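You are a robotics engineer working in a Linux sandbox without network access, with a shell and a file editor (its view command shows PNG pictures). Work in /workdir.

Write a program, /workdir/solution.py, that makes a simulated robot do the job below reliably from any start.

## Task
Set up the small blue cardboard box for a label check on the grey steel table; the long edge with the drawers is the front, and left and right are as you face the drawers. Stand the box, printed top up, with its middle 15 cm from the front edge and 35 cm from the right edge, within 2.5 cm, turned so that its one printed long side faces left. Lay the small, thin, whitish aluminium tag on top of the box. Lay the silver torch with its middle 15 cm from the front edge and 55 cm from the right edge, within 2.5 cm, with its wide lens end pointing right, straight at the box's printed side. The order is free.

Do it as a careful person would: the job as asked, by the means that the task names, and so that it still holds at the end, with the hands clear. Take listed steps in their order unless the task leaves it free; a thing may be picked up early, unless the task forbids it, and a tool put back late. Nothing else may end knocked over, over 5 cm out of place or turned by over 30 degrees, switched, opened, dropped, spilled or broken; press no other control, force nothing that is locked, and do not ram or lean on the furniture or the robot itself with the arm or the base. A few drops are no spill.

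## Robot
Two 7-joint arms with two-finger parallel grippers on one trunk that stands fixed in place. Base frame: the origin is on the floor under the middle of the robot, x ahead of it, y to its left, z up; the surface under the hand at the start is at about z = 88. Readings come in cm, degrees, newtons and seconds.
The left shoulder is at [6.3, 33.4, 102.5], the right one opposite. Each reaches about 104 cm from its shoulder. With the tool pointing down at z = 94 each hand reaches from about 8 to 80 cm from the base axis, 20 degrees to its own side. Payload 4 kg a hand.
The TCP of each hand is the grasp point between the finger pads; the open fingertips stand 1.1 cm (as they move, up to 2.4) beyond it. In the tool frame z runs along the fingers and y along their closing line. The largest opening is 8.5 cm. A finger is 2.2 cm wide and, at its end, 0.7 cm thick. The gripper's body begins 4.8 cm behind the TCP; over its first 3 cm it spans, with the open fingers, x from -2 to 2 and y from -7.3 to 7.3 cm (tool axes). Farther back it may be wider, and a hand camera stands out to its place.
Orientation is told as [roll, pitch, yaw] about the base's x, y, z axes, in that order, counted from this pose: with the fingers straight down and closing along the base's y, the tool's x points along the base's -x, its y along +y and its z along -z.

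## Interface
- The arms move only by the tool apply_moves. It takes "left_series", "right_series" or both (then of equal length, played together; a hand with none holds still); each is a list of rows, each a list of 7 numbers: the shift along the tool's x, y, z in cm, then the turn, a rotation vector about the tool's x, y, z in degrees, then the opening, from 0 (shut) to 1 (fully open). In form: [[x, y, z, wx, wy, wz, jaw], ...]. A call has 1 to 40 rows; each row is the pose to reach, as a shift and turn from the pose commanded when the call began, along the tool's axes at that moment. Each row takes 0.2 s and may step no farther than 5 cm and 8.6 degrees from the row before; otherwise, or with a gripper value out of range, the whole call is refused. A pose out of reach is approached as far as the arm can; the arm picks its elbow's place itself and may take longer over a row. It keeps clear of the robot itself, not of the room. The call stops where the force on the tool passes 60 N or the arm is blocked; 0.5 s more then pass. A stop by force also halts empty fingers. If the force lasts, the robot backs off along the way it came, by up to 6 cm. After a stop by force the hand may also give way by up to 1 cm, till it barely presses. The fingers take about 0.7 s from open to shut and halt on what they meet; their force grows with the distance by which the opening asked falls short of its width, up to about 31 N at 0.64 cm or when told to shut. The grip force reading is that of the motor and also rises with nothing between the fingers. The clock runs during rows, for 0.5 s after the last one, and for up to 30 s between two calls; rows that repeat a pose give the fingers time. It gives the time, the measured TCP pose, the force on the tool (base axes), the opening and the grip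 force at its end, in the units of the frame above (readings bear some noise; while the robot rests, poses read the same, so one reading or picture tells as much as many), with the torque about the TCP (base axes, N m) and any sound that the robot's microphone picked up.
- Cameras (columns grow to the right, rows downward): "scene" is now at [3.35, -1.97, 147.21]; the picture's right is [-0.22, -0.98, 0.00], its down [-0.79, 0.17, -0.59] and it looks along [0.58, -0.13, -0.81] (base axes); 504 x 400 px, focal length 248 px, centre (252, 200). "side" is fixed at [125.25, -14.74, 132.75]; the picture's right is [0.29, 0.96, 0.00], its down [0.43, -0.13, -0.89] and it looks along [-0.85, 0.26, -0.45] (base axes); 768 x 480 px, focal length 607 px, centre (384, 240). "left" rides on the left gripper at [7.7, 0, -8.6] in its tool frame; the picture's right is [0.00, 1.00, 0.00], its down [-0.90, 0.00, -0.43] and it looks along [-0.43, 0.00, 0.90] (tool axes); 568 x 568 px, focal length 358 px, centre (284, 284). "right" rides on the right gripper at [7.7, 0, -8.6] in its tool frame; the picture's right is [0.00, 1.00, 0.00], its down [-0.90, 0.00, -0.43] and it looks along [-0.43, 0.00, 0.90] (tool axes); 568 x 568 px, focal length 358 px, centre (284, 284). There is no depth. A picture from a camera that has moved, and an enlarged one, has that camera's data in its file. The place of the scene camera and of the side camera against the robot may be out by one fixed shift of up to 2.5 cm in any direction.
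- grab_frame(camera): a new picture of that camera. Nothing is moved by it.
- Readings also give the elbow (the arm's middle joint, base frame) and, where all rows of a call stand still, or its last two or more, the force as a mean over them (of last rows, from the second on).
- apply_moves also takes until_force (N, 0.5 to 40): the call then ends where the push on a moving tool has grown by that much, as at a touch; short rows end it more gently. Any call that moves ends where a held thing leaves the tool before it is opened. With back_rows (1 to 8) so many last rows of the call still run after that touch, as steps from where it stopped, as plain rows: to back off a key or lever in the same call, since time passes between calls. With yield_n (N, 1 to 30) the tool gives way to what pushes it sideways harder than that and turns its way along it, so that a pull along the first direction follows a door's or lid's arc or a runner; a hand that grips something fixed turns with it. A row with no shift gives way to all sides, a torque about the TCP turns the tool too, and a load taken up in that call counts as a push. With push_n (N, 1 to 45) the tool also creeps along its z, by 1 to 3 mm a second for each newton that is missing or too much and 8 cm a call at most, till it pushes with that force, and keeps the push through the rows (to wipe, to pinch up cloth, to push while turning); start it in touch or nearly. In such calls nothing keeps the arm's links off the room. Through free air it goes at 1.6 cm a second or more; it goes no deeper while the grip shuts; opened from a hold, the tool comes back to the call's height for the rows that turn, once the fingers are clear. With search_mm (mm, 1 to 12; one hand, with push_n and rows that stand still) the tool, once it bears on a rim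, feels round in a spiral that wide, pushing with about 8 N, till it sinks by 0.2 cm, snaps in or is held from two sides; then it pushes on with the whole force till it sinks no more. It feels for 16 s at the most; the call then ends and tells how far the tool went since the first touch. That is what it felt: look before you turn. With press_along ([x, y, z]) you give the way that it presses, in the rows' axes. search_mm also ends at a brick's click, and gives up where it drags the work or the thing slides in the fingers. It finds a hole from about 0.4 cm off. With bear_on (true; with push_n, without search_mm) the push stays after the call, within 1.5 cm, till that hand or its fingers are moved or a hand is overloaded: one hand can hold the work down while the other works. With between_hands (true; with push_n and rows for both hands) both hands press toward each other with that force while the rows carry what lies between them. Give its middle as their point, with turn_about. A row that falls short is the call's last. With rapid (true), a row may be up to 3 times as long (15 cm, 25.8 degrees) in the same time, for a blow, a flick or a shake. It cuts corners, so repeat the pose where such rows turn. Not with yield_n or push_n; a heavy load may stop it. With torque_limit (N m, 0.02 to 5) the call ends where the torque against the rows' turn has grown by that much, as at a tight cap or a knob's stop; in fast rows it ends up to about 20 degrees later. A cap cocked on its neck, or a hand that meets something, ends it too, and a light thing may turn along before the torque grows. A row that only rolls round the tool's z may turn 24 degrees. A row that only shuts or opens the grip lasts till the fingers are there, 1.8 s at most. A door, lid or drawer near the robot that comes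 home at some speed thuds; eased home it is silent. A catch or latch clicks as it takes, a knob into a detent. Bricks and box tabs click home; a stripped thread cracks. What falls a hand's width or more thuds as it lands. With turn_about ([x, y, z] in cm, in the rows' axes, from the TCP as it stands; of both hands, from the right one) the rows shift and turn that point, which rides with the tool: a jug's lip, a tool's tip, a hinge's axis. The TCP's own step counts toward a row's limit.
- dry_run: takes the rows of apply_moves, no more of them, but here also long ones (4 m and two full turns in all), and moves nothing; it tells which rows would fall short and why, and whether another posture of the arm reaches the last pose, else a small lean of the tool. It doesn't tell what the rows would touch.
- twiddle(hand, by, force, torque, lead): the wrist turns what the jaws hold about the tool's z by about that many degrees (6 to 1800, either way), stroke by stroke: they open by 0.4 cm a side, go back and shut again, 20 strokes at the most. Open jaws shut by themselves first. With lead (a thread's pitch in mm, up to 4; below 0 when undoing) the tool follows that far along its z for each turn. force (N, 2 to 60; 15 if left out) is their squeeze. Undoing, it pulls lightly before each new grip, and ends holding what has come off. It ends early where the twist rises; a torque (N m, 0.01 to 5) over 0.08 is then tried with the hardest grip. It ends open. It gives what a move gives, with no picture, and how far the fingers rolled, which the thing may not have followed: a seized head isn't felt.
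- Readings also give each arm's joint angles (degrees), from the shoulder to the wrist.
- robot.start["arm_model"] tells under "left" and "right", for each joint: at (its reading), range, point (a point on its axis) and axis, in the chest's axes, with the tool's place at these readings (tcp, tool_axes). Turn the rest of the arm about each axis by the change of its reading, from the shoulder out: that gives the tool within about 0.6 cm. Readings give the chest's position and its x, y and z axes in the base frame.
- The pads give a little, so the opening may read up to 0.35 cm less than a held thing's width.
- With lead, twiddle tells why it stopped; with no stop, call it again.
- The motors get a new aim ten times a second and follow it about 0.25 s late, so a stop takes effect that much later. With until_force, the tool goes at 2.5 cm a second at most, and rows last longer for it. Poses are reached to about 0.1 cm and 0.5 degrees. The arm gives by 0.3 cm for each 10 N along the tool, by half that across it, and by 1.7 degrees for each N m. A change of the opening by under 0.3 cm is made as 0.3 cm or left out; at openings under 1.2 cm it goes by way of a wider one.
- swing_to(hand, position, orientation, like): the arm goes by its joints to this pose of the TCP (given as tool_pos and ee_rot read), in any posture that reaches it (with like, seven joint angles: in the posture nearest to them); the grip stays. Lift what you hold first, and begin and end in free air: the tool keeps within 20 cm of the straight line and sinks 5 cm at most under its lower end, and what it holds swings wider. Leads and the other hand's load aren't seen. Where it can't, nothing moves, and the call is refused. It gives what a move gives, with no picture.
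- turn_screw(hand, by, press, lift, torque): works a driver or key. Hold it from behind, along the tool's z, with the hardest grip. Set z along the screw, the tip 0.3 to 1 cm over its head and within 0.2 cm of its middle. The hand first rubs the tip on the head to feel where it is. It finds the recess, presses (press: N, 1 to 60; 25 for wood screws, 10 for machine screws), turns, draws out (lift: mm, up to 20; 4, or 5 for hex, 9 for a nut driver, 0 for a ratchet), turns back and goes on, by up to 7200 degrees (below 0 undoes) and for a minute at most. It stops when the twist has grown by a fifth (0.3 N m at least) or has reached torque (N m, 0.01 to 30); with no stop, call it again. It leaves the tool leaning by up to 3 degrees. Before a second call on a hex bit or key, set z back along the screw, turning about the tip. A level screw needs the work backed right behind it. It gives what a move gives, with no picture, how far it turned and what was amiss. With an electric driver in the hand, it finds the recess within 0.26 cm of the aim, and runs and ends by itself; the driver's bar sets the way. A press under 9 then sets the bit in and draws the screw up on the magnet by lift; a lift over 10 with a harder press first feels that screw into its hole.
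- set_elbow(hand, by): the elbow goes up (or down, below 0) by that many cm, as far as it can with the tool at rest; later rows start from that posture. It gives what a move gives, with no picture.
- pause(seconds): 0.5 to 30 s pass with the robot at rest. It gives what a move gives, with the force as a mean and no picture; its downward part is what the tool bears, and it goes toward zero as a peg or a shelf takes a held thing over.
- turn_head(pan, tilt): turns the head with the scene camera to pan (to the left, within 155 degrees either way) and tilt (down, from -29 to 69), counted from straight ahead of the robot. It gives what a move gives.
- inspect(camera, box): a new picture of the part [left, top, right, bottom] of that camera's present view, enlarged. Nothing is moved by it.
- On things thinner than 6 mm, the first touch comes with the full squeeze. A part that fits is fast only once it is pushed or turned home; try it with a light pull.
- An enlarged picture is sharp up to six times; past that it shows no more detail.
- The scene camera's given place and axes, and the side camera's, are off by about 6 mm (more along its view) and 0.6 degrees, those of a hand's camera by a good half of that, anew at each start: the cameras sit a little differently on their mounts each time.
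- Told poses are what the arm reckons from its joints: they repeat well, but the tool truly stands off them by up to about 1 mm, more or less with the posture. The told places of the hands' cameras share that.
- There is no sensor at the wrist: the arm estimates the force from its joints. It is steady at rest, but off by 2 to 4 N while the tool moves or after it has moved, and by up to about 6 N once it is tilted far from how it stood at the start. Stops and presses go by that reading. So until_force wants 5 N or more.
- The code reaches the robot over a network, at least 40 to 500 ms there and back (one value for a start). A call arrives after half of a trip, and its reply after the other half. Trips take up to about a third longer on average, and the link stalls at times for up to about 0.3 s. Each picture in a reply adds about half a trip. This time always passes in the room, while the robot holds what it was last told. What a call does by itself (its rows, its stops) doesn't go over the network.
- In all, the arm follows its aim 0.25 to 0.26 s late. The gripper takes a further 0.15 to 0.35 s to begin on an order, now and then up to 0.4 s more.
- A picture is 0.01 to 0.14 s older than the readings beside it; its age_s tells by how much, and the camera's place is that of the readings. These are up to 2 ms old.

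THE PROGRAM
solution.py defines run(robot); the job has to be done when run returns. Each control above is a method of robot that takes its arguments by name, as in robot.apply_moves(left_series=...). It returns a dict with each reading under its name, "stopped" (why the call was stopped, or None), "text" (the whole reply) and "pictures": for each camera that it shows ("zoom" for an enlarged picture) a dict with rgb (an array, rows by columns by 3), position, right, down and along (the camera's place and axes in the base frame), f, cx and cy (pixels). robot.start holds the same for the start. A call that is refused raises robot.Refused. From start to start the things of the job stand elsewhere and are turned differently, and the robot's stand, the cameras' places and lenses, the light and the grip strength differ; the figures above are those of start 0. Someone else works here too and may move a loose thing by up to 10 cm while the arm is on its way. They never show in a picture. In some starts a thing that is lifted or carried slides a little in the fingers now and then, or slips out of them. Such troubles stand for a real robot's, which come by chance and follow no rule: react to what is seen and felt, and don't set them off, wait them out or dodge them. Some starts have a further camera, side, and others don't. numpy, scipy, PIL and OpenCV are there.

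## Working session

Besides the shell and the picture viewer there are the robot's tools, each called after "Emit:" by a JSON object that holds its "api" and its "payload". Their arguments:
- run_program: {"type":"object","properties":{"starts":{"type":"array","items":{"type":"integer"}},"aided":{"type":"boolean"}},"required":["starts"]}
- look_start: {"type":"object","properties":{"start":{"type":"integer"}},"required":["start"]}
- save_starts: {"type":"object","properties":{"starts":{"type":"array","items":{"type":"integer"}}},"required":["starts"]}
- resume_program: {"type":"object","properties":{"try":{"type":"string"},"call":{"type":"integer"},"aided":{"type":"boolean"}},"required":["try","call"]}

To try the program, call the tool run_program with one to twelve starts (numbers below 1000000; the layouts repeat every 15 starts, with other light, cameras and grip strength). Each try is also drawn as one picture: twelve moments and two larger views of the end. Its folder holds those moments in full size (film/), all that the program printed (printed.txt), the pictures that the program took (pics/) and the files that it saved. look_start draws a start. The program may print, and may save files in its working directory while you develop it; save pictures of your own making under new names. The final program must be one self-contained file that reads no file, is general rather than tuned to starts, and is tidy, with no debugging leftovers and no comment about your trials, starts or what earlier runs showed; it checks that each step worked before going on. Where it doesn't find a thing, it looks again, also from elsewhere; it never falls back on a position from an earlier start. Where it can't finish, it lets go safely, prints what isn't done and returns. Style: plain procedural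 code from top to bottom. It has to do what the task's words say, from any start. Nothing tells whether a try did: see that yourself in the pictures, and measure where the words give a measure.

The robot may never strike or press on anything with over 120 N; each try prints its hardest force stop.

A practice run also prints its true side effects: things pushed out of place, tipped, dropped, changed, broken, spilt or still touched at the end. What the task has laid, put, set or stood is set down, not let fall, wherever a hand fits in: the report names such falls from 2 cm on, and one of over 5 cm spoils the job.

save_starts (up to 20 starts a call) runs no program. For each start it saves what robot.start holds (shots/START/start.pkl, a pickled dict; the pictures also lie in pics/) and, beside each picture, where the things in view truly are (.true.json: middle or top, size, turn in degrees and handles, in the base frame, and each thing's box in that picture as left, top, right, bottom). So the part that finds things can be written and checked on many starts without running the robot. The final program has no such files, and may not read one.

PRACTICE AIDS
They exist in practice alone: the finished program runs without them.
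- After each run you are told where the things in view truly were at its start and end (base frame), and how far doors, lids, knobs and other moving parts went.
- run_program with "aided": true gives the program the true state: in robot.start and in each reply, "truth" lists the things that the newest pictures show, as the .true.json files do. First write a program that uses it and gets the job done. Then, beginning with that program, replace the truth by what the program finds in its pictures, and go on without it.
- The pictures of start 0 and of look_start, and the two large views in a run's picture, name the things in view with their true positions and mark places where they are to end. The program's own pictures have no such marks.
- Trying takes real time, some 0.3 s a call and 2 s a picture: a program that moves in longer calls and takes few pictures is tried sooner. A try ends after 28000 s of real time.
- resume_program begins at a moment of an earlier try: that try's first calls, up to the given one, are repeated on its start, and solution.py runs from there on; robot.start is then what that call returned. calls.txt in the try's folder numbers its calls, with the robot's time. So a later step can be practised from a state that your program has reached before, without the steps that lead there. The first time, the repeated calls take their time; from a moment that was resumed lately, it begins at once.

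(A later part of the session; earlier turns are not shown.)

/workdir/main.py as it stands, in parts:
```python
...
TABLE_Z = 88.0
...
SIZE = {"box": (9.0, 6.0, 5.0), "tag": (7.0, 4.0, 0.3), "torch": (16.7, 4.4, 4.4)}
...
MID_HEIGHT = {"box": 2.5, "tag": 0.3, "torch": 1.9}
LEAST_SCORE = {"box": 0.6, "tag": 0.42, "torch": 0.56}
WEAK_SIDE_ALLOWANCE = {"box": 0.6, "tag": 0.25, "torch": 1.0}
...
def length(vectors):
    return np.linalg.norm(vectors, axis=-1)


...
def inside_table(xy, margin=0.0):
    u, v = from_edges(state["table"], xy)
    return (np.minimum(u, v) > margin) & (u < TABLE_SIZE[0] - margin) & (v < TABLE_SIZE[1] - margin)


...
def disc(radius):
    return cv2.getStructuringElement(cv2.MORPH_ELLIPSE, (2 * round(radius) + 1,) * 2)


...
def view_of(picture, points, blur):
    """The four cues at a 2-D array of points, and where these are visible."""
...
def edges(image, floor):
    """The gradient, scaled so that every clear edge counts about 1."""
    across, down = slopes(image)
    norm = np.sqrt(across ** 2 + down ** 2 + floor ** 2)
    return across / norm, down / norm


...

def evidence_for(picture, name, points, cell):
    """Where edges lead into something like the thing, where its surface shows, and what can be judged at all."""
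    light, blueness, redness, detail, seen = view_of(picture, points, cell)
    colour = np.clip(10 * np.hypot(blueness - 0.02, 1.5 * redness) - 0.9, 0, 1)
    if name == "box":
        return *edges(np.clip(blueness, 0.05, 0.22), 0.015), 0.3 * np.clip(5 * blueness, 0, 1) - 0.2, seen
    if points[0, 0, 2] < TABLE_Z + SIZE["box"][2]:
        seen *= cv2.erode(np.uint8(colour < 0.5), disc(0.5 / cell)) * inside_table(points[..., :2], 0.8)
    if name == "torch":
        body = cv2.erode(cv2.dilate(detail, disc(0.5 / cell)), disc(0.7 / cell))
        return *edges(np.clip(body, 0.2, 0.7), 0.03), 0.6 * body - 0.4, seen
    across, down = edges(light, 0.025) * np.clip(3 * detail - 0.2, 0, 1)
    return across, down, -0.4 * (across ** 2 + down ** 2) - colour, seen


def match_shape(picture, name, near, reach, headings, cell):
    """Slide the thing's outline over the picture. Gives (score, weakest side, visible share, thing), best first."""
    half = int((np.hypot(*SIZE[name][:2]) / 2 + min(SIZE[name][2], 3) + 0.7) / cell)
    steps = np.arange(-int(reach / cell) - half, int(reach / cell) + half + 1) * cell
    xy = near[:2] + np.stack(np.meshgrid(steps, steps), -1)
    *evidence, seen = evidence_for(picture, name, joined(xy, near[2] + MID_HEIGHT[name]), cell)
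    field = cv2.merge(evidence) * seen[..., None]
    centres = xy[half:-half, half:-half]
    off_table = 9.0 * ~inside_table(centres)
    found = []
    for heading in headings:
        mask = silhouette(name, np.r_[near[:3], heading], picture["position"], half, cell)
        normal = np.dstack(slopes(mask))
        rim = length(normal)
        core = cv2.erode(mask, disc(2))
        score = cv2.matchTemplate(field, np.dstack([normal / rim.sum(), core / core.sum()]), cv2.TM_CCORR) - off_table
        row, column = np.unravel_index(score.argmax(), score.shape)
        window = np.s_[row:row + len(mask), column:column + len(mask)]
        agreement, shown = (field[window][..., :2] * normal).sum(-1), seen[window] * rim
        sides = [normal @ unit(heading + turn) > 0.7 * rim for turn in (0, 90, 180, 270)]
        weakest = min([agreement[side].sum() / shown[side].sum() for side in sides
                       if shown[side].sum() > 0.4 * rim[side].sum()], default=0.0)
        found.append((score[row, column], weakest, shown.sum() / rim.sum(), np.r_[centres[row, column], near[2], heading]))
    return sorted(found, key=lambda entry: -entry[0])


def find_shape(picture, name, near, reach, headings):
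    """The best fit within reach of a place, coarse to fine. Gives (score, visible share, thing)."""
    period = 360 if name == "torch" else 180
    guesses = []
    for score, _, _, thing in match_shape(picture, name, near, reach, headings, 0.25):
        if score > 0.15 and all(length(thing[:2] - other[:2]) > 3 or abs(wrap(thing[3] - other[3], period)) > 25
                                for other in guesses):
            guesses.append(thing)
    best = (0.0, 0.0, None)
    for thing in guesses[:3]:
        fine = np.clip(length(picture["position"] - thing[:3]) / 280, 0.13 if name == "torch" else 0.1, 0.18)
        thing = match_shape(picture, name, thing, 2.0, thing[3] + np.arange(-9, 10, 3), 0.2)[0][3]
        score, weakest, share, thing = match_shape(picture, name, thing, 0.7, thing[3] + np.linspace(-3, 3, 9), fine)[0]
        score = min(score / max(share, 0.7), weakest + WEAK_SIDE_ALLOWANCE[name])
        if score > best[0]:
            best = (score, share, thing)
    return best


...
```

Emit:
{"api": "run_program", "payload": {"starts": [2,7,8,9,10,11,12,13,14], "aided": true}}

```text
start 2: the program ran to its end; ended at 184 s after 79 calls; force stops 0; side effects: none; picture: runs/008_start2/film.png
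truly, at the start (base frame, cm): parts box middle [46.0, -18.6, 90.5], turned 45.0 degrees; marking out table middle [84.9, -7.1, 44.0], turned -135.0 degrees; aluminium plate middle [65.1, 4.1, 88.1], turned -143.0 degrees; torch middle [82.9, 7.4, 90.2], turned -45.0 degrees; sanding block middle [53.7, -33.9, 89.5], turned -55.0 degrees; piston balance pan middle [69.3, -48.1, 94.3], slid to 0.0 (shut -0.1, open 0.4)
truly, at the end (base frame, cm): parts box middle [60.4, -10.8, 90.5], turned 135.0 degrees; marking out table middle [84.9, -7.1, 44.0], turned -135.0 degrees; aluminium plate middle [60.7, -11.1, 93.1], turned 134.0 degrees; torch middle [74.2, 3.1, 90.2], turned -135.0 degrees; sanding block middle [53.7, -33.9, 89.5], turned -55.0 degrees; marking out table drills drawer middle [56.6, -13.2, 74.2], slid to 0.0 (shut 0.0, open 28.8)
truly, parts that move: piston balance pan slides from -1 (shut) to 4 (open) mm: 0 at the start, 0 to 0 on the way, 0 at the end; marking out table drills drawer slides from 0 (shut) to 288 (open) mm: 0 at the start, 0 to 0 on the way, 0 at the end; marking out table bolts drawer slides from 0 (shut) to 288 (open) mm: 0 at the start, 0 to 0 on the way, 0 at the end; marking out table vee blocks drawer slides from 0 (shut) to 288 (open) mm: 0 at the start, 0 to 0 on the way, 0 at the end; marking out table pastes drawer slides from 0 (shut) to 288 (open) mm: 0 at the start, 0 to 0 on the way, 0 at the end
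Done: the box, the tag and the torch are in place.
box tag torch torch | slips 0

start 7: the program ran to its end; ended at 212 s after 108 calls; force stops 0; side effects: plate tipped; picture: runs/008_start7/film.png
truly, at the start (base frame, cm): parts box middle [50.5, -7.9, 90.5], turned 45.0 degrees; marking out table middle [84.9, 0.0, 44.0], turned -135.0 degrees; aluminium plate middle [62.5, 15.7, 88.1], turned 164.0 degrees; torch middle [81.6, 11.2, 90.2], turned -45.0 degrees; sanding block middle [53.6, -27.0, 89.5], turned -55.0 degrees; marking out table drills drawer middle [56.6, -6.1, 74.2], slid to 0.0 (shut 0.0, open 28.8); piston balance pan middle [69.2, -41.1, 94.3], slid to 0.0 (shut -0.1, open 0.4); piston balance middle [68.5, -40.4, 90.7], turned -135.0 degrees
truly, at the end (base frame, cm): parts box middle [60.1, -3.7, 90.5], turned 135.0 degrees; marking out table middle [84.9, 0.0, 44.0], turned -135.0 degrees; aluminium plate middle [60.5, -3.8, 93.1], turned 135.0 degrees; torch middle [74.6, 10.2, 90.2], turned -136.0 degrees; sanding block middle [53.6, -27.0, 89.5], turned -55.0 degrees; marking out table drills drawer middle [56.6, -6.1, 74.2], slid to 0.0 (shut 0.0, open 28.8)
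truly, parts that move: marking out table drills drawer slides from 0 (shut) to 288 (open) mm: 0 at the start, 0 to 0 on the way, 0 at the end; piston balance pan slides from -1 (shut) to 4 (open) mm: 0 at the start, 0 to 0 on the way, 0 at the end; marking out table bolts drawer slides from 0 (shut) to 288 (open) mm: 0 at the start, 0 to 0 on the way, 0 at the end; marking out table vee blocks drawer slides from 0 (shut) to 288 (open) mm: 0 at the start, 0 to 0 on the way, 0 at the end; marking out table pastes drawer slides from 0 (shut) to 288 (open) mm: 0 at the start, 0 to 0 on the way, 0 at the end
Done: the box, the tag and the torch are in place.
box tag carry! tag torch carry! torch torch | slips 1

start 8: the program ran to its end; ended at 121 s after 60 calls; force stops 0; side effects: none; picture: runs/008_start8/film.png
truly, at the start (base frame, cm): parts box middle [33.6, 14.8, 90.5], turned 90.0 degrees; marking out table middle [55.0, 50.0, 44.0], turned -90.0 degrees; aluminium plate middle [39.6, 42.1, 88.1], turned 44.0 degrees; torch middle [43.6, 59.8, 90.2], turned 0.0 degrees; sanding block middle [50.7, 5.0, 89.5], turned -10.0 degrees; piston balance pan middle [71.7, 6.0, 94.3], slid to 0.0 (shut -0.1, open 0.4); piston balance middle [70.7, 6.0, 90.7], turned -90.0 degrees; marking out table drills drawer middle [39.4, 25.7, 74.2], slid to 0.0 (shut 0.0, open 28.8)
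truly, at the end (base frame, cm): parts box middle [39.9, 29.8, 90.5], turned 180.0 degrees; marking out table middle [55.0, 50.0, 44.0], turned -90.0 degrees; aluminium plate middle [39.9, 29.7, 93.1], turned -1.0 degrees; torch middle [40.1, 49.5, 90.2], turned -91.0 degrees; funnel middle [70.7, 25.0, 94.2], turned -90.0 degrees; ink pad middle [70.0, 50.0, 88.8], turned -90.0 degrees; marking out table drills drawer middle [39.4, 25.7, 74.2], slid to 0.0 (shut 0.0, open 28.8); sanding block middle [50.7, 5.0, 89.5], turned -10.0 degrees
truly, parts that move: piston balance pan slides from -1 (shut) to 4 (open) mm: 0 at the start, 0 to 0 on the way, 0 at the end; marking out table drills drawer slides from 0 (shut) to 288 (open) mm: 0 at the start, 0 to 0 on the way, 0 at the end; marking out table bolts drawer slides from 0 (shut) to 288 (open) mm: 0 at the start, 0 to 0 on the way, 0 at the end; marking out table vee blocks drawer slides from 0 (shut) to 288 (open) mm: 0 at the start, 0 to 0 on the way, 0 at the end; marking out table pastes drawer slides from 0 (shut) to 288 (open) mm: 0 at the start, 0 to 0 on the way, 0 at the end
Done: the box, the tag and the torch are in place.
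box tag torch | slips 0

start 9: the program ran to its end; ended at 146 s after 79 calls; force stops 0; side effects: none; picture: runs/008_start9/film.png
truly, at the start (base frame, cm): parts box middle [61.5, 0.3, 90.5], turned 45.0 degrees; marking out table middle [88.4, -3.5, 44.0], turned -135.0 degrees; aluminium plate middle [74.8, 5.2, 88.1], turned -26.0 degrees; torch middle [87.8, 13.0, 90.2], turned -45.0 degrees; sanding block middle [53.0, -34.6, 89.5], turned -55.0 degrees; marking out table drills drawer middle [60.2, -9.6, 74.2], slid to 0.0 (shut 0.0, open 28.8)
truly, at the end (base frame, cm): parts box middle [63.5, -6.5, 90.5], turned 135.0 degrees; marking out table middle [88.4, -3.5, 44.0], turned -135.0 degrees; aluminium plate middle [63.6, -6.7, 93.1], turned -45.0 degrees; torch middle [78.4, 7.4, 90.2], turned -135.0 degrees; marking out table drills drawer middle [60.2, -9.6, 74.2], slid to 0.0 (shut 0.0, open 28.8); sanding block middle [53.0, -34.6, 89.5], turned -55.0 degrees
truly, parts that move: marking out table drills drawer slides from 0 (shut) to 288 (open) mm: 0 at the start, 0 to 0 on the way, 0 at the end; piston balance pan slides from -1 (shut) to 4 (open) mm: 0 at the start, 0 to 0 on the way, 0 at the end; marking out table bolts drawer slides from 0 (shut) to 288 (open) mm: 0 at the start, 0 to 0 on the way, 0 at the end; marking out table vee blocks drawer slides from 0 (shut) to 288 (open) mm: 0 at the start, 0 to 0 on the way, 0 at the end; marking out table pastes drawer slides from 0 (shut) to 288 (open) mm: 0 at the start, 0 to 0 on the way, 0 at the end
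Done: the box, the tag and the torch are in place.
box tag torch torch | slips 0

start 10: the program ran to its end; ended at 221 s after 147 calls; force stops 0; side effects: none; picture: runs/008_start10/film.png
truly, at the start (base frame, cm): parts box middle [37.2, -21.3, 90.5], turned 45.0 degrees; marking out table middle [77.8, -7.1, 44.0], turned -135.0 degrees; aluminium plate middle [52.5, 4.4, 88.1], turned 4.0 degrees; torch middle [76.6, 10.0, 90.2], turned -45.0 degrees; sanding block middle [45.0, -37.9, 89.5], turned -55.0 degrees; piston balance pan middle [60.5, -52.0, 94.3], slid to 0.0 (shut -0.1, open 0.4); piston balance middle [59.8, -51.3, 90.7], turned -135.0 degrees; marking out table drills drawer middle [49.6, -13.1, 74.2], slid to 0.0 (shut 0.0, open 28.8); funnel middle [73.3, -37.9, 94.2], turned -135.0 degrees
truly, at the end (base frame, cm): parts box middle [53.3, -10.0, 90.5], turned 135.0 degrees; marking out table middle [77.8, -7.1, 44.0], turned -135.0 degrees; aluminium plate middle [53.4, -9.4, 93.1], turned -44.0 degrees; torch middle [67.5, 4.7, 90.2], turned -135.0 degrees; sanding block middle [45.0, -37.9, 89.5], turned -55.0 degrees; piston balance pan middle [60.5, -52.0, 94.3], slid to 0.0 (shut -0.1, open 0.4); piston balance middle [59.8, -51.3, 90.7], turned -135.0 degrees; marking out table drills drawer middle [49.6, -13.1, 74.2], slid to 0.0 (shut 0.0, open 28.8)
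truly, parts that move: piston balance pan slides from -1 (shut) to 4 (open) mm: 0 at the start, 0 to 0 on the way, 0 at the end; marking out table drills drawer slides from 0 (shut) to 288 (open) mm: 0 at the start, 0 to 0 on the way, 0 at the end; marking out table bolts drawer slides from 0 (shut) to 288 (open) mm: 0 at the start, 0 to 0 on the way, 0 at the end; marking out table vee blocks drawer slides from 0 (shut) to 288 (open) mm: 0 at the start, 0 to 0 on the way, 0 at the end; marking out table pastes drawer slides from 0 (shut) to 288 (open) mm: 0 at the start, 0 to 0 on the way, 0 at the end
Not done: torch
box tag torch torch | slips 0

start 11: the program ran to its end; ended at 171 s after 90 calls; force stops 0; side effects: none; picture: runs/008_start11/film.png
truly, at the start (base frame, cm): parts box middle [57.5, 1.6, 90.5], turned 45.0 degrees; marking out table middle [81.3, -3.5, 44.0], turned -135.0 degrees; aluminium plate middle [68.9, 4.9, 88.1], turned 94.0 degrees; torch middle [78.8, 12.5, 90.2], turned -45.0 degrees; sanding block middle [49.4, -31.2, 89.5], turned -55.0 degrees; marking out table drills drawer middle [53.1, -9.6, 74.2], slid to 0.0 (shut 0.0, open 28.8); piston balance pan middle [65.0, -45.3, 94.3], slid to 0.0 (shut -0.1, open 0.4); piston balance middle [64.3, -44.6, 90.7], turned -135.0 degrees; funnel middle [77.7, -31.2, 94.2], turned -135.0 degrees
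truly, at the end (base frame, cm): parts box middle [56.5, -6.6, 90.5], turned 132.0 degrees; marking out table middle [81.3, -3.5, 44.0], turned -135.0 degrees; aluminium plate middle [56.5, -6.2, 93.1], turned 131.0 degrees; torch middle [71.1, 7.4, 90.2], turned -134.0 degrees; sanding block middle [49.4, -31.2, 89.5], turned -55.0 degrees; piston balance pan middle [65.0, -45.3, 94.3], slid to 0.0 (shut -0.1, open 0.4); piston balance middle [64.3, -44.6, 90.7], turned -135.0 degrees; marking out table drills drawer middle [53.1, -9.6, 74.2], slid to 0.0 (shut 0.0, open 28.8)
truly, parts that move: marking out table drills drawer slides from 0 (shut) to 288 (open) mm: 0 at the start, 0 to 0 on the way, 0 at the end; piston balance pan slides from -1 (shut) to 4 (open) mm: 0 at the start, 0 to 0 on the way, 0 at the end; marking out table bolts drawer slides from 0 (shut) to 288 (open) mm: 0 at the start, 0 to 0 on the way, 0 at the end; marking out table vee blocks drawer slides from 0 (shut) to 288 (open) mm: 0 at the start, 0 to 0 on the way, 0 at the end; marking out table pastes drawer slides from 0 (shut) to 288 (open) mm: 0 at the start, 0 to 0 on the way, 0 at the end
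Done: the box, the tag and the torch are in place.
box tag torch carry! torch torch carry! | slips 1

start 12: the program ran to its end; ended at 150 s after 113 calls; force stops 0; side effects: none; picture: runs/008_start12/film.png
truly, at the start (base frame, cm): parts box middle [44.9, -20.0, 90.5], turned 45.0 degrees; marking out table middle [84.9, -7.1, 44.0], turned -135.0 degrees; aluminium plate middle [71.3, 7.7, 88.1], turned -157.0 degrees; torch middle [83.0, 6.8, 90.2], turned -45.0 degrees; sanding block middle [54.4, -33.3, 89.5], turned -55.0 degrees
truly, at the end (base frame, cm): parts box middle [59.7, -10.9, 90.5], turned 135.0 degrees; marking out table middle [84.9, -7.1, 44.0], turned -135.0 degrees; aluminium plate middle [71.3, 7.7, 88.1], turned -157.0 degrees; torch middle [83.0, 6.8, 90.2], turned -45.0 degrees; marking out table drills drawer middle [56.6, -13.1, 74.2], slid to 0.0 (shut 0.0, open 28.8); sanding block middle [54.4, -33.3, 89.5], turned -55.0 degrees; piston balance pan middle [69.9, -47.4, 94.3], slid to 0.0 (shut -0.1, open 0.4); ink pad middle [95.4, -17.6, 88.8], turned -135.0 degrees; piston balance middle [69.2, -46.7, 90.7], turned -135.0 degrees; marking out table vee blocks drawer middle [90.9, 21.2, 74.2], slid to 0.0 (shut 0.0, open 28.8); marking out table bolts drawer middle [56.6, -13.1, 62.7], slid to 0.0 (shut 0.0, open 28.8)
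truly, parts that move: piston balance pan slides from -1 (shut) to 4 (open) mm: 0 at the start, 0 to 0 on the way, 0 at the end; marking out table drills drawer slides from 0 (shut) to 288 (open) mm: 0 at the start, 0 to 0 on the way, 0 at the end; marking out table bolts drawer slides from 0 (shut) to 288 (open) mm: 0 at the start, 0 to 0 on the way, 0 at the end; marking out table vee blocks drawer slides from 0 (shut) to 288 (open) mm: 0 at the start, 0 to 0 on the way, 0 at the end
Not done: box, tag, torch
box | slips 0

start 13: the program ran to its end; ended at 144 s after 76 calls; force stops 0; side effects: none; picture: runs/008_start13/film.png
truly, at the start (base frame, cm): parts box middle [46.7, -1.3, 90.5], turned 45.0 degrees; marking out table middle [77.8, 0.0, 44.0], turned -135.0 degrees; aluminium plate middle [60.5, 2.4, 88.1], turned -114.0 degrees; torch middle [75.2, 13.6, 90.2], turned -45.0 degrees; sanding block middle [45.7, -27.9, 89.5], turned -55.0 degrees
truly, at the end (base frame, cm): parts box middle [53.0, -3.6, 90.5], turned 135.0 degrees; marking out table middle [77.8, 0.0, 44.0], turned -135.0 degrees; aluminium plate middle [53.0, -3.8, 93.1], turned -45.0 degrees; torch middle [67.1, 10.1, 90.2], turned -135.0 degrees; piston balance pan middle [61.2, -42.0, 94.3], slid to 0.0 (shut -0.1, open 0.4); sanding block middle [45.7, -27.9, 89.5], turned -55.0 degrees; piston balance middle [60.5, -41.3, 90.7], turned -135.0 degrees; ink pad middle [88.4, -10.6, 88.8], turned -135.0 degrees; marking out table drills drawer middle [49.6, -6.1, 74.2], slid to 0.0 (shut 0.0, open 28.8)
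truly, parts that move: piston balance pan slides from -1 (shut) to 4 (open) mm: 0 at the start, 0 to 0 on the way, 0 at the end; marking out table drills drawer slides from 0 (shut) to 288 (open) mm: 0 at the start, 0 to 0 on the way, 0 at the end; marking out table bolts drawer slides from 0 (shut) to 288 (open) mm: 0 at the start, 0 to 0 on the way, 0 at the end; marking out table vee blocks drawer slides from 0 (shut) to 288 (open) mm: 0 at the start, 0 to 0 on the way, 0 at the end; marking out table pastes drawer slides from 0 (shut) to 288 (open) mm: 0 at the start, 0 to 0 on the way, 0 at the end
Done: the box, the tag and the torch are in place.
box tag torch torch | slips 0

start 14: the program ran to its end; ended at 140 s after 78 calls; force stops 0; side effects: none; picture: runs/008_start14/film.png
truly, at the start (base frame, cm): parts box middle [43.6, -15.5, 90.5], turned 45.0 degrees; marking out table middle [81.3, -3.5, 44.0], turned -135.0 degrees; aluminium plate middle [61.3, 5.6, 88.1], turned 131.0 degrees; torch middle [81.4, 14.7, 90.2], turned -45.0 degrees; sanding block middle [50.2, -30.4, 89.5], turned -55.0 degrees
truly, at the end (base frame, cm): parts box middle [56.9, -6.9, 90.5], turned 134.0 degrees; marking out table middle [81.3, -3.5, 44.0], turned -135.0 degrees; aluminium plate middle [57.2, -6.5, 93.1], turned 134.0 degrees; torch middle [71.5, 7.1, 90.2], turned -133.0 degrees; sanding block middle [50.2, -30.4, 89.5], turned -55.0 degrees; marking out table drills drawer middle [53.1, -9.6, 74.2], slid to 0.0 (shut 0.0, open 28.8)
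truly, parts that move: piston balance pan slides from -1 (shut) to 4 (open) mm: 0 at the start, 0 to 0 on the way, 0 at the end; marking out table drills drawer slides from 0 (shut) to 288 (open) mm: 0 at the start, 0 to 0 on the way, 0 at the end; marking out table bolts drawer slides from 0 (shut) to 288 (open) mm: 0 at the start, 0 to 0 on the way, 0 at the end; marking out table vee blocks drawer slides from 0 (shut) to 288 (open) mm: 0 at the start, 0 to 0 on the way, 0 at the end; marking out table pastes drawer slides from 0 (shut) to 288 (open) mm: 0 at the start, 0 to 0 on the way, 0 at the end
Done: the box, the tag and the torch are in place.
box tag torch torch carry! | slips 0
```

```bash
cd /workdir && echo ---12; grep -n -m1 -A16 'CHECK_PRINT' <(awk '/^TRANSFER box/{c++} c==1' runs/008_start12/log.txt) | cut -c1-200; grep table_from_above runs/008*/log.txt | cut -c1-130; echo ---10; awk '/^TRANSFER torch/{c++} c==2' runs/008_start10/log.txt | cut -c1-200 | tail -n +12 | head -32
```

```text
---12
23:CHECK_PRINT print
24-     57.6 r 12  [ 38.23 -44.99 120.01 270.2    0.1 ] 8.53 0.0 Fz -2.6 [-14   5   7  73  -1 103 112] 
25-     61.5 l 13  [ 60.56   5.53 101.95 120.04  38.  ] 8.53 0.0 Fz -0.8 [  0  27 -20  90 -27  38  62] 
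26-  picture 7 left print
27-  find_shape box score 0.50 share 1.00 [35.65 15.16 88.   90.62] ERR [-0.33 -0.55  0.  ] 0.8 tilt 0 (0.4s)
28-     64.1 l 4  [ 57.26   8.19 116.97 134.7   25.2 ] 8.53 0.1 Fz 0.0 [15 19 -7 66 -8 72 24] 
29-  picture 8 left start
30-  find_shape box score 0.66 share 1.00 [35.34 14.76 88.   88.37] ERR [ 0.07 -0.24  0.  ] -1.5 tilt 0 (0.5s)
31-CHECK_PRINT print
32-     66.3 l 4  [ 61.22   6.01 101.83 120.34  37.8 ] 8.53 0.1 Fz -0.9 [  0  28 -20  89 -26  39  61] 
33-  picture 9 left print
34-  find_shape box score 0.50 share 1.00 [35.56 15.12 88.   89.87] ERR [-0.29 -0.46  0.  ] 0.0 tilt 0 (0.4s)
35-     68.2 l 4  [ 57.33   8.28 116.93 134.83  25.2 ] 8.53 0.0 Fz -1.5 [16 19 -7 67 -8 72 24] 
36-  picture 10 left start
37-  find_shape box score 0.67 share 1.00 [35.26 14.91 88.   89.12] ERR [-0.08 -0.16  0.  ] -0.8 tilt 0 (0.5s)
38-CHECK_PRINT print
39-     70.1 l 4  [ 61.07   5.71 102.03 120.32  37.7 ] 8.53 0.1 Fz 0.5 [  0  28 -20  89 -26  39  61] 
runs/008_start10/log.txt:  table_from_above [ 17.57 -23.78  44.86] ERR at goals [ 0.58 -0.7 ] [ 0.58 -0.66] (1.1s)
runs/008_start11/log.txt:  table_from_above [ 21.29 -20.89  44.94] ERR at goals [ 0.26 -0.1 ] [ 0.26 -0.08] (1.2s)
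runs/008_start12/log.txt:  table_from_above [ 24.43 -25.31  45.13] ERR at goals [-0.6   0.04] [-0.61 -0.01] (1.1s)
runs/008_start13/log.txt:  table_from_above [ 17.7  -18.02  44.98] ERR at goals [-0.24  0.25] [-0.24  0.26] (1.0s)
runs/008_start14/log.txt:  table_from_above [ 21.47 -20.9   44.58] ERR at goals [0.28 0.25] [0.28 0.4 ] (1.3s)
runs/008_start2/log.txt:  table_from_above [ 24.93 -24.99  45.11] ERR at goals [-0.02  0.18] [-0.02  0.14] (1.1s)
runs/008_start7/log.txt:  table_from_above [ 24.88 -17.93  44.82] ERR at goals [-0.17  0.35] [-0.17  0.41] (1.1s)
runs/008_start8/log.txt:  table_from_above [24.91 -5.14 89.91] ERR at goals [-0.16 -0.03] [-0.16  0.  ] (1.1s)
runs/008_start9/log.txt:  table_from_above [ 28.39 -20.72  44.72] ERR at goals [ 0.31 -0.09] [0.31 0.01] (1.2s)
---10
    126.1 l 12 6 [ 62.35   6.28  90.79 253.45  10.  ] 5.83 0.1 Fz 1.9 [ 39  52  22  54  -8  78 -96] 
    127.9 l 3  [ 62.38   6.28  90.82 253.55  10.  ] 2.96 33.8 Fz 1.1 [ 39  52  22  53  -8  78 -96] 
  grip OK (0.0s)
    128.9 l 2  [ 62.33   6.1   92.82 253.43  10.1 ] 2.96 33.8 Fz -0.8 [ 39  51  22  51  -7  81 -96] 
    130.7 l 6  [ 68.87   6.11  92.7  224.82   9.8 ] 2.96 33.8 Fz 0.4 [ 32  57  16  38  -4  83 -68] 
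  carry OK (0.0s)
    132.2 l 4 6 [ 68.66   5.95  91.33 224.72   9.8 ] 2.96 33.2 Fz -1.7 [ 32  57  16  40  -4  80 -68] 
    134.8 l 12 5 [ 68.76   5.99  90.81 224.72   9.9 ] 2.96 33.3 Fz -0.7 [ 32  57  16  40  -4  80 -68] stop 10 (left hand): touch
    136.6 l 3  [ 68.68   6.01  90.78 224.72   9.8 ] 5.77 0.0 Fz 0.3 [ 32  57  16  41  -4  80 -68] 
    138.0 l 4  [ 68.11   5.38  95.23 225.2    9.9 ] 5.77 0.0 Fz -1.1 [ 33  56  16  35  -4  86 -69] 
    139.5 l 2  [ 67.28   4.73 101.61 224.7    9.9 ] 8.53 0.1 Fz 2.8 [ 32  56  16  23  -4  98 -69] 
  picture 16 left torch
  find_shape torch score 0.87 share 1.00 [ 54.68  14.68  88.   179.39] ERR [ 0.8  -0.35  0.  ] -0.8 tilt 0 (0.6s)
FINAL_CHECK final
    143.5 l 13  [ 51.04  10.01 109.8  134.64  25.3 ] 8.53 0.1 Fz 1.0 [ 16  10  -5  91 -11  56  28] 
  picture 17 left final
  find_shape box score 0.75 share 1.00 [35.16 14.6  88.   89.39] ERR [ 0.83 -0.12  0.  ] -0.8 tilt 0 (0.4s)
  find_shape tag score 0.28 share 1.00 [50.82 14.45 88.   14.39] ERR [-0.32 15.29 -5.  ] -76.8 tilt 0 (0.2s)
  find_shape tag score 0.96 share 1.00 [35.6  14.33 93.   90.89] ERR [-0.75  0.07  0.  ] -0.2 tilt 0 (0.2s)
  find_shape torch score 0.42 share 1.00 [  55.47   14.24   88.   -179.86] ERR [ 0.01 -0.78  0.  ] 0.0 tilt 0 (0.6s)
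    146.1 l 2  [ 50.7    9.64 116.84 135.22  25.  ] 8.53 0.2 Fz -1.8 [17  9 -5 79 -9 69 24] 
  picture 18 left start
  find_shape torch score 0.63 share 1.00 [  55.55   14.27   88.   -179.86] ERR [-0.07 -0.76  0.  ] 0.0 tilt 0 (0.9s)
FINAL_CHECK final
    148.1 l 2  [ 50.97   9.94 109.78 135.18  24.9 ] 8.53 0.0 Fz 1.4 [ 17  10  -5  91 -10  56  27] 
  picture 19 left final
  find_shape box score 0.75 share 1.00 [35.16 14.6  88.   90.14] ERR [ 0.83 -0.12  0.  ] 0.0 tilt 0 (0.4s)
  find_shape tag score 0.29 share 1.00 [50.8  14.46 88.   14.39] ERR [-0.31 15.27 -5.  ] -76.8 tilt 0 (0.2s)
  find_shape tag score 0.96 share 1.00 [35.6  14.33 93.   91.64] ERR [-0.75  0.07  0.  ] 0.5 tilt 0 (0.2s)
  find_shape torch score 0.46 share 1.00 [  55.52   14.24   88.   -179.86] ERR [-0.04 -0.79  0.  ] 0.0 tilt 0 (0.6s)
    150.8 l 2  [ 50.69   9.66 116.92 134.82  25.  ] 8.53 0.1 Fz -1.5 [ 17   9  -5  79 -10  69  25] 
  picture 20 left start
```

```bash
cd /workdir && echo ---7; awk '/^TRANSFER tag/{c++} c==1' runs/008_start7/log.txt | cut -c1-200 | tail -n +8; for s in 7 11 14; do echo --- $s; grep -B3 -A7 'carry FAILED' runs/008_start$s/log.txt | grep -v -e picture -e 'grip OK' | cut -c1-200 | tail -n $([ $s = 11 ] && echo 19 || echo 9); done
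```

```text
---7
  find_shape tag score 0.79 share 0.75 [ 50.32   3.12  88.   120.18] ERR [-0.36  0.29  0.  ] 1.0 tilt 0 (0.3s)
  find_shape tag score 0.00 share 0.00   (0.1s)
  approach OK (0.7s)
     72.6 l 1  [ 62.28  15.41  94.85 165.28   9.8 ] 5.84 0.2 Fz 2.2 [ 29  36  21  76 -14  60   8] 
     75.5 l 11 6 [ 63.07  15.31  90.62 165.    10.1 ] 5.84 0.0 Fz 3.0 [ 28  39  20  79 -15  54   9] 
     78.5 l 14 5 [ 63.06  15.25  90.14 165.    10.1 ] 5.84 0.0 Fz 2.9 [ 28  40  19  79 -15  54   9] stop 11 (left hand): touch
     79.9 l 3  [ 63.09  15.25  90.27 165.    10.2 ] 5.84 0.0 Fz 1.0 [ 28  40  19  79 -15  54   9] 
     81.8 l 3  [ 63.12  15.21  90.47 164.9   10.3 ] 4.0 24.0 Fz 2.3 [ 28  39  19  79 -15  54   9] 
  grip OK (0.0s)
     82.9 l 2  [ 63.05  15.26  92.13 165.    10.  ] 4.0 23.7 Fz -0.9 [ 28  38  20  77 -15  57   8] 
     85.8 l 12  [ 60.81  -0.8   96.99 140.32   9.7 ] 3.04 0.0 Fz 1.6 [ 36  42  12  59 -10  70  14] stop 11 (left hand): the held thing left the tool
  carry FAILED (0.0s)
     87.5 l 3  [ 60.82  -0.8   97.   140.42   9.8 ] 5.84 0.0 Fz 1.3 [ 36  42  12  59 -10  70  14] 
     89.6 l 3  [ 60.19  -0.42 101.35 140.42   9.8 ] 5.84 0.1 Fz 2.0 [ 36  40  12  55 -10  76  14] 
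     90.7 l 2  [ 59.39   0.5  107.91 140.42   9.8 ] 8.52 0.1 Fz -0.2 [35 38 12 47 -9 86 13] 
  picture 10 left tag
  find_shape box score 0.94 share 1.00 [34.86 15.09 88.   89.43] ERR [-0.36  0.15  0.  ] -0.8 tilt 0 (0.4s)
  find_shape tag score 0.95 share 1.00 [ 43.15  14.85  88.   102.18] ERR [-7.19 11.83 -1.7 ] -17.0 tilt 0 (0.2s)
  find_shape tag score 0.00 share 0.00   (0.1s)
  plan_step tag -> ('tag', 'right 90 0.0 8.5 90.0', 15, array([34.86, 15.09, 93.  , 89.43])) (0.4s)
--- 7
    143.4 l 3  [ 79.15  13.14  90.91 135.83  20.  ] 3.0 23.9 Fz 1.3 [ 14  58  11  41 -22  66  41] 
    144.5 l 2  [ 79.16  13.09  92.9  135.26  20.1 ] 2.52 12.7 Fz -0.3 [ 14  58  11  38 -22  69  41] 
  carry FAILED (0.0s)
    146.4 l 3  [ 79.16  13.1   92.89 135.26  20.1 ] 5.8 0.0 Fz -0.3 [ 14  58  11  38 -22  69  41] 
    147.9 l 4  [ 78.    14.17  97.15 135.27  20.1 ] 5.8 0.0 Fz -1.0 [ 13  54  11  38 -21  72  40] 
    149.1 l 2  [ 76.47  15.79 103.17 135.37  20.1 ] 8.48 0.0 Fz 0.7 [ 12  50  11  35 -21  80  40] 
  find_shape torch score 0.71 share 1.00 [ 60.06  19.19  88.   -90.57] ERR [-0.05 -0.21  0.  ] 0.2 tilt 0 (0.6s)
  plan_step torch -> ('torch', 'left 0 -2.5 5.8 180.0', 20, array([  52.,   11.,   88., -135.])) (0.6s)
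TRANSFER torch
--- 11
    108.1 l 2  [ 76.85  14.35  92.84 136.33  14.8 ] 2.99 24.7 Fz -2.3 [11 57  0 39 -8 72 34] 
    111.2 l 14  [70.05 12.4  93.38 94.91 15.4 ] 2.01 0.1 Fz -0.4 [  7  52 -10  47  -6  75  73] stop 10 (left hand): the held thing left the tool
  carry FAILED (0.0s)
    113.3 l 3  [70.06 12.44 93.27 95.01 15.3 ] 5.81 0.1 Fz -1.1 [  7  53 -10  47  -6  75  73] 
    114.8 l 4  [69.92 13.64 97.6  95.   15.1 ] 5.81 0.0 Fz -0.5 [  7  52 -10  41  -6  83  73] 
    115.9 l 2  [ 69.8   15.29 103.89  94.97  15.6 ] 8.53 0.0 Fz 1.2 [  6  52 -10  30  -7  95  72] 
  find_shape torch score 0.82 share 1.00 [  57.67   13.07   88.   -107.94] ERR [-0.43  0.04  0.  ] 1.0 tilt 0 (0.6s)
  plan_step torch -> ('torch', 'left 0 -2.5 5.8 180.0', 5, array([  52.,   11.,   88., -150.])) (0.6s)
TRANSFER torch
--
    159.1 l 2  [ 66.24   9.9   92.83 253.92  14.7 ] 2.96 23.4 Fz -2.1 [ 37  56  28  43  -8  85 -93] 
    161.6 l 6  [ 72.48   8.94  93.08 225.08  14.9 ] 2.41 15.5 Fz 2.5 [ 31  60  22  32  -5  84 -66] 
  carry FAILED (0.0s)
    163.5 l 3  [ 72.47   8.91  92.9  225.08  14.9 ] 5.85 0.0 Fz -0.6 [ 31  60  22  32  -5  84 -66] 
    164.8 l 3  [ 71.64   8.07  97.21 225.1   15.2 ] 5.85 0.1 Fz -0.3 [ 32  59  22  27  -5  90 -66] 
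    166.2 l 2  [ 70.42   7.08 103.47 225.15  14.7 ] 8.53 0.1 Fz -0.1 [ 29  63  21   3  -6 108 -67] 
  find_shape torch score 0.90 share 1.00 [  55.37   14.96   88.   -178.44] ERR [-0.14 -0.2   0.  ] 0.5 tilt 0 (0.6s)
FINAL_CHECK final
    170.8 l 13  [ 54.73  12.82 109.9  135.08  25.1 ] 8.53 0.1 Fz -0.7 [ 14  14  -2  86 -13  58  34] 
--- 14
    131.5 r 2  [ 67.27  10.49  92.92 253.48  25.  ] 2.97 38.5 Fz -4.1 [ 28  55  -1  45 -18  63  51] 
    133.2 r 5  [ 72.6    8.37  93.01 224.43  24.9 ] 2.51 9.8 Fz 0.0 [ 33  56  10  44 -17  57  22] 
  carry FAILED (0.0s)
    134.8 r 3  [ 72.62   8.37  92.9  224.4   24.7 ] 5.75 0.1 Fz -2.1 [ 32  56  10  44 -17  58  22] 
    135.9 r 3  [ 71.23   7.    96.89 224.44  24.6 ] 5.75 0.0 Fz -2.3 [ 32  51  10  46 -17  60  22] 
    136.9 r 2  [ 69.37   5.18 102.89 224.4   24.6 ] 8.53 0.1 Fz -2.0 [ 33  46  12  46 -18  66  23] 
  find_shape torch score 0.94 share 1.00 [  55.6    15.18   88.   -177.33] ERR [-0.32  0.02  0.  ] 0.2 tilt 0 (0.6s)
FINAL_CHECK final
    140.2 r 9  [ 46.56   0.66 113.15 165.16  38.5 ] 8.53 0.2 Fz -2.7 [ 95  23  52  82  17  65 -67] 
```

```bash
cd /workdir && python t_ov.py box 008_start12:7 008_start12:8 && cp /tmp/show.png /tmp/a.png && python t_ov.py torch 008_start10:17 008_start10:18 && python -c "
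import cv2,numpy as np
cv2.imwrite('/tmp/show.png',np.hstack([cv2.imread('/tmp/a.png'),cv2.imread('/tmp/show.png')]))"
```

```text
008_start12:7 0.5108526945114136 1.0 [0.58 0.08 0.   0.  ]
008_start12:8 0.6650594472885132 1.0 [ 0.    0.25  0.   -0.75]
008_start10:17 0.4203381836414337 1.0 [ -0.55   0.57   0.   360.  ]
008_start10:18 0.6247542500495911 1.0 [ -0.5    0.5    0.   359.25]
```

View /tmp/show.png

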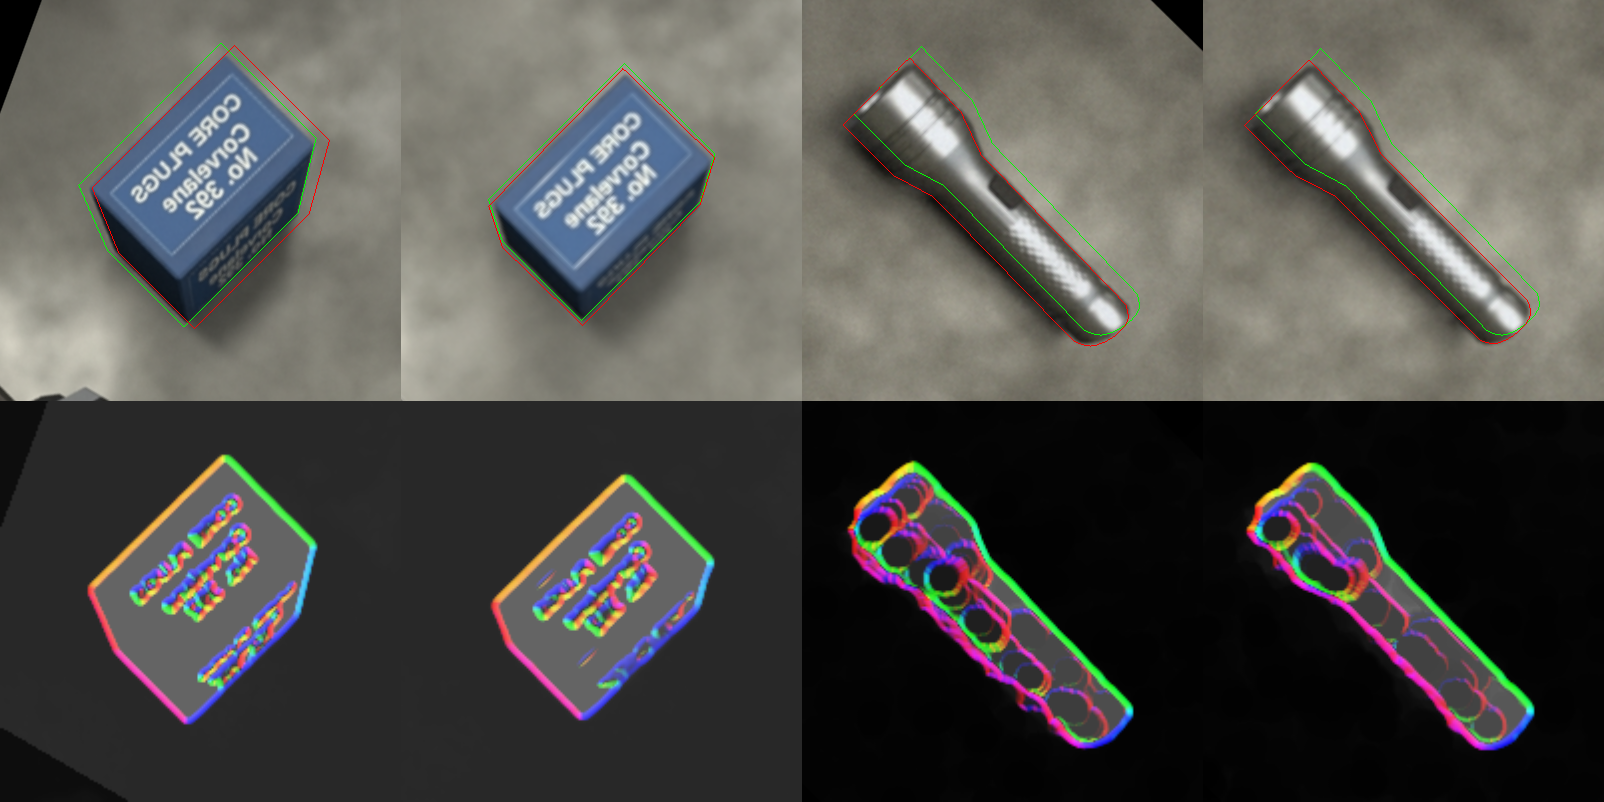

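```bash
cd /workdir && R="runs/005_start0 runs/006_* runs/008_*"
export K=4
N=box SUB='view_of(picture, points, cell)=>view_of(picture, points, max(cell, 0.2) if name == "box" else cell);;0.22), 0.015)=>0.22), 0.07 * float(cell))' python t_eval.py $R
N=box SUB='view_of(picture, points, cell)=>view_of(picture, points, 0.25 if name == "box" else cell);;0.05, 0.22), 0.015)=>0.03, 0.2), 0.07 * float(cell))' python t_eval.py $R
N=torch M=1 SUB='0.03), 0.6 * body - 0.4, seen=>0.15 * float(cell)), 0.6 * np.maximum(body, np.clip(2 * abs(light - np.median(light)) - 0.4, 0, 1)) - 0.4, seen;;view_of(picture, points, cell)=>view_of(picture, points, max(cell, 0.2));;bend + 25=>bend + 18' python t_eval.py $R
N=tag python t_eval.py $R
N=tag SUB='view_of(picture, points, cell)=>view_of(picture, points, max(cell, 0.15))' python t_eval.py $R
```

```text
box 140 scores pct [0.6  0.84 0.92 1.01] err pct [0.3  0.54 0.91] ang [0.  0.8 2.2]
  low  008:12 7 0.6 1.0 0.3 -0.2 0.0 | 008:12 8 0.76 1.0 0.2 -0.2 -0.8 | 006:1 15 0.79 1.0 -0.1 -0.2 -1.8 | 008:11 20 0.82 1.0 0.2 -0.2 -0.8 |
  err  006:6 7 1.06 1.0 -0.1 0.9 -0.2 | 008:10 2 0.98 0.71 -0.1 0.9 0.8 |
  false
box 140 scores pct [0.84 0.91 0.99 1.05] err pct [0.28 0.54 1.  ] ang [0.  0.8 1.8]
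  low  008:9 10 0.84 1.0 -0.0 -0.3 0.0 | 008:12 7 0.85 1.0 -0.1 -0.2 0.0 | 006:1 15 0.89 1.0 -0.0 -0.3 -1.8 | 006:6 13 0.89 1.0 0.6 0.1 -0.2 |
  err  008:10 2 1.02 0.71 0.0 1.0 0.8 | 006:6 7 1.05 1.0 -0.1 0.8 -1.0 |
  false
torch 115 scores pct [0.57 0.77 0.86 0.91] err pct [0.32 0.75 1.1 ] ang [0.8 1.  1.8]
  low  008:9 8 0.57 0.6 -0.5 0.7 0.8 | 008:10 17 0.6 1.0 -0.1 -0.8 0.0 | 008:11 20 0.7 1.0 -0.0 -0.4 1.2 | 008:8 12 0.71 0.92 -0.5 -0.0 0.8 |
  err  006:6 15 0.78 0.9 -1.1 -0.1 0.8 | 008:12 8 0.87 1.0 -0.7 -0.7 0.8 |
  false
  flip margin ('008:9', 12, 0.06) ('006:4', 7, 0.11) ('006:5', 8, 0.13) ('006:6', 2, 0.16)
tag 109 scores pct [0.54 0.74 0.87 0.92] err pct [0.32 0.6  0.81] ang [0.5 1.  1.5]
  low  006:6 13 0.54 1.0 0.7 0.1 -1.0 | 006:3 10 0.69 1.0 0.1 0.1 -1.0 | 006:3 6 0.72 0.95 -0.2 0.1 0.2 | 006:1 11 0.73 1.0 0.2 0.1 -0.2 |
  err  008:10 18 0.96 1.0 -0.8 0.1 -1.0 | 008:10 2 0.93 0.8 -0.4 0.7 -1.0 |
  false
tag 109 scores pct [0.52 0.82 0.88 0.91] err pct [0.32 0.6  0.82] ang [0.5 1.  1.5]
  low  006:6 13 0.52 1.0 0.8 0.2 -1.0 | 006:3 10 0.66 1.0 0.1 0.1 -1.0 | 008:12 7 0.78 0.65 0.2 0.4 -0.5 | 008:13 10 0.79 1.0 0.4 0.0 0.0 |
  err  006:6 13 0.52 1.0 0.8 0.2 -1.0 | 008:10 18 0.95 1.0 -0.8 0.1 -1.0 |
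  false
```

```bash
cd /workdir && python - <<'E'
s=open('main.py').read()
def between(a,b,new):
    global s
    i=s.index(a); j=s.index(b,i); s=s[:i]+new+s[j:]
between('def evidence_for(','def match_shape(','''def evidence_for(picture, name, points, cell):
    """Where edges lead into something like the thing, where its surface shows, and what can be judged at all."""
    light, blueness, redness, detail, seen = view_of(picture, points, max(cell, BLUR[name]))
    if name == "box":
        return *edges(np.clip(blueness, 0.03, 0.2), 0.07 * cell), 0.3 * np.clip(5 * blueness, 0, 1) - 0.2, seen
    colour = np.clip(10 * np.hypot(blueness - 0.02, 1.5 * redness) - 0.9, 0, 1)
    if points[0, 0, 2] < TABLE_Z + SIZE["box"][2]:
        seen *= cv2.erode(np.uint8(colour < 0.5), disc(0.5 / cell)) * inside_table(points[..., :2], 0.8)
    if name == "torch":
        body = cv2.erode(cv2.dilate(detail, disc(0.5 / cell)), disc(0.7 / cell))
        contrast = np.clip(2 * abs(light - np.median(light)) - 0.4, 0, 1)
        return *edges(np.clip(body, 0.2, 0.7), 0.15 * cell), 0.6 * np.maximum(body, contrast) - 0.4, seen
    across, down = edges(light, 0.025) * np.clip(3 * detail - 0.2, 0, 1)
    return across, down, -0.4 * (across ** 2 + down ** 2) - colour, seen


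''')
s=s.replace('bend + 25','bend + 18')
s=s.replace('LEAST_SCORE = {','BLUR = {"box": 0.25, "tag": 0.15, "torch": 0.2}\nLEAST_SCORE = {')
s=s.replace('fine = np.clip(length(picture["position"] - thing[:3]) / 280, 0.13 if name == "torch" else 0.1, 0.18)\n        thing','thing').replace('np.linspace(-3, 3, 9), fine)[0]','np.linspace(-3, 3, 9), 0.12)[0]')
open('main.py','w').write(s)
E
python t_ov.py tag 006_start6:13 006_start3:10 && cp /tmp/show.png /tmp/a.png && python t_ov.py torch 008_start9:12 006_start4:7 && python -c "
import cv2,numpy as np
cv2.imwrite('/tmp/show.png',np.hstack([cv2.imread('/tmp/a.png'),cv2.imread('/tmp/show.png')]))"
```

```text
006_start6:13 0.48715833 1.0 [ -0.63  -0.16   0.   179.  ]
006_start3:10 0.7608345746994019 1.0 [-0.13  0.    0.   -1.  ]
008_start9:12 0.8879648447036743 1.0 [  0.37   0.08   0.   360.  ]
006_start4:7 0.7670572996139526 1.0 [ -0.62   0.12   0.   361.5 ]
```

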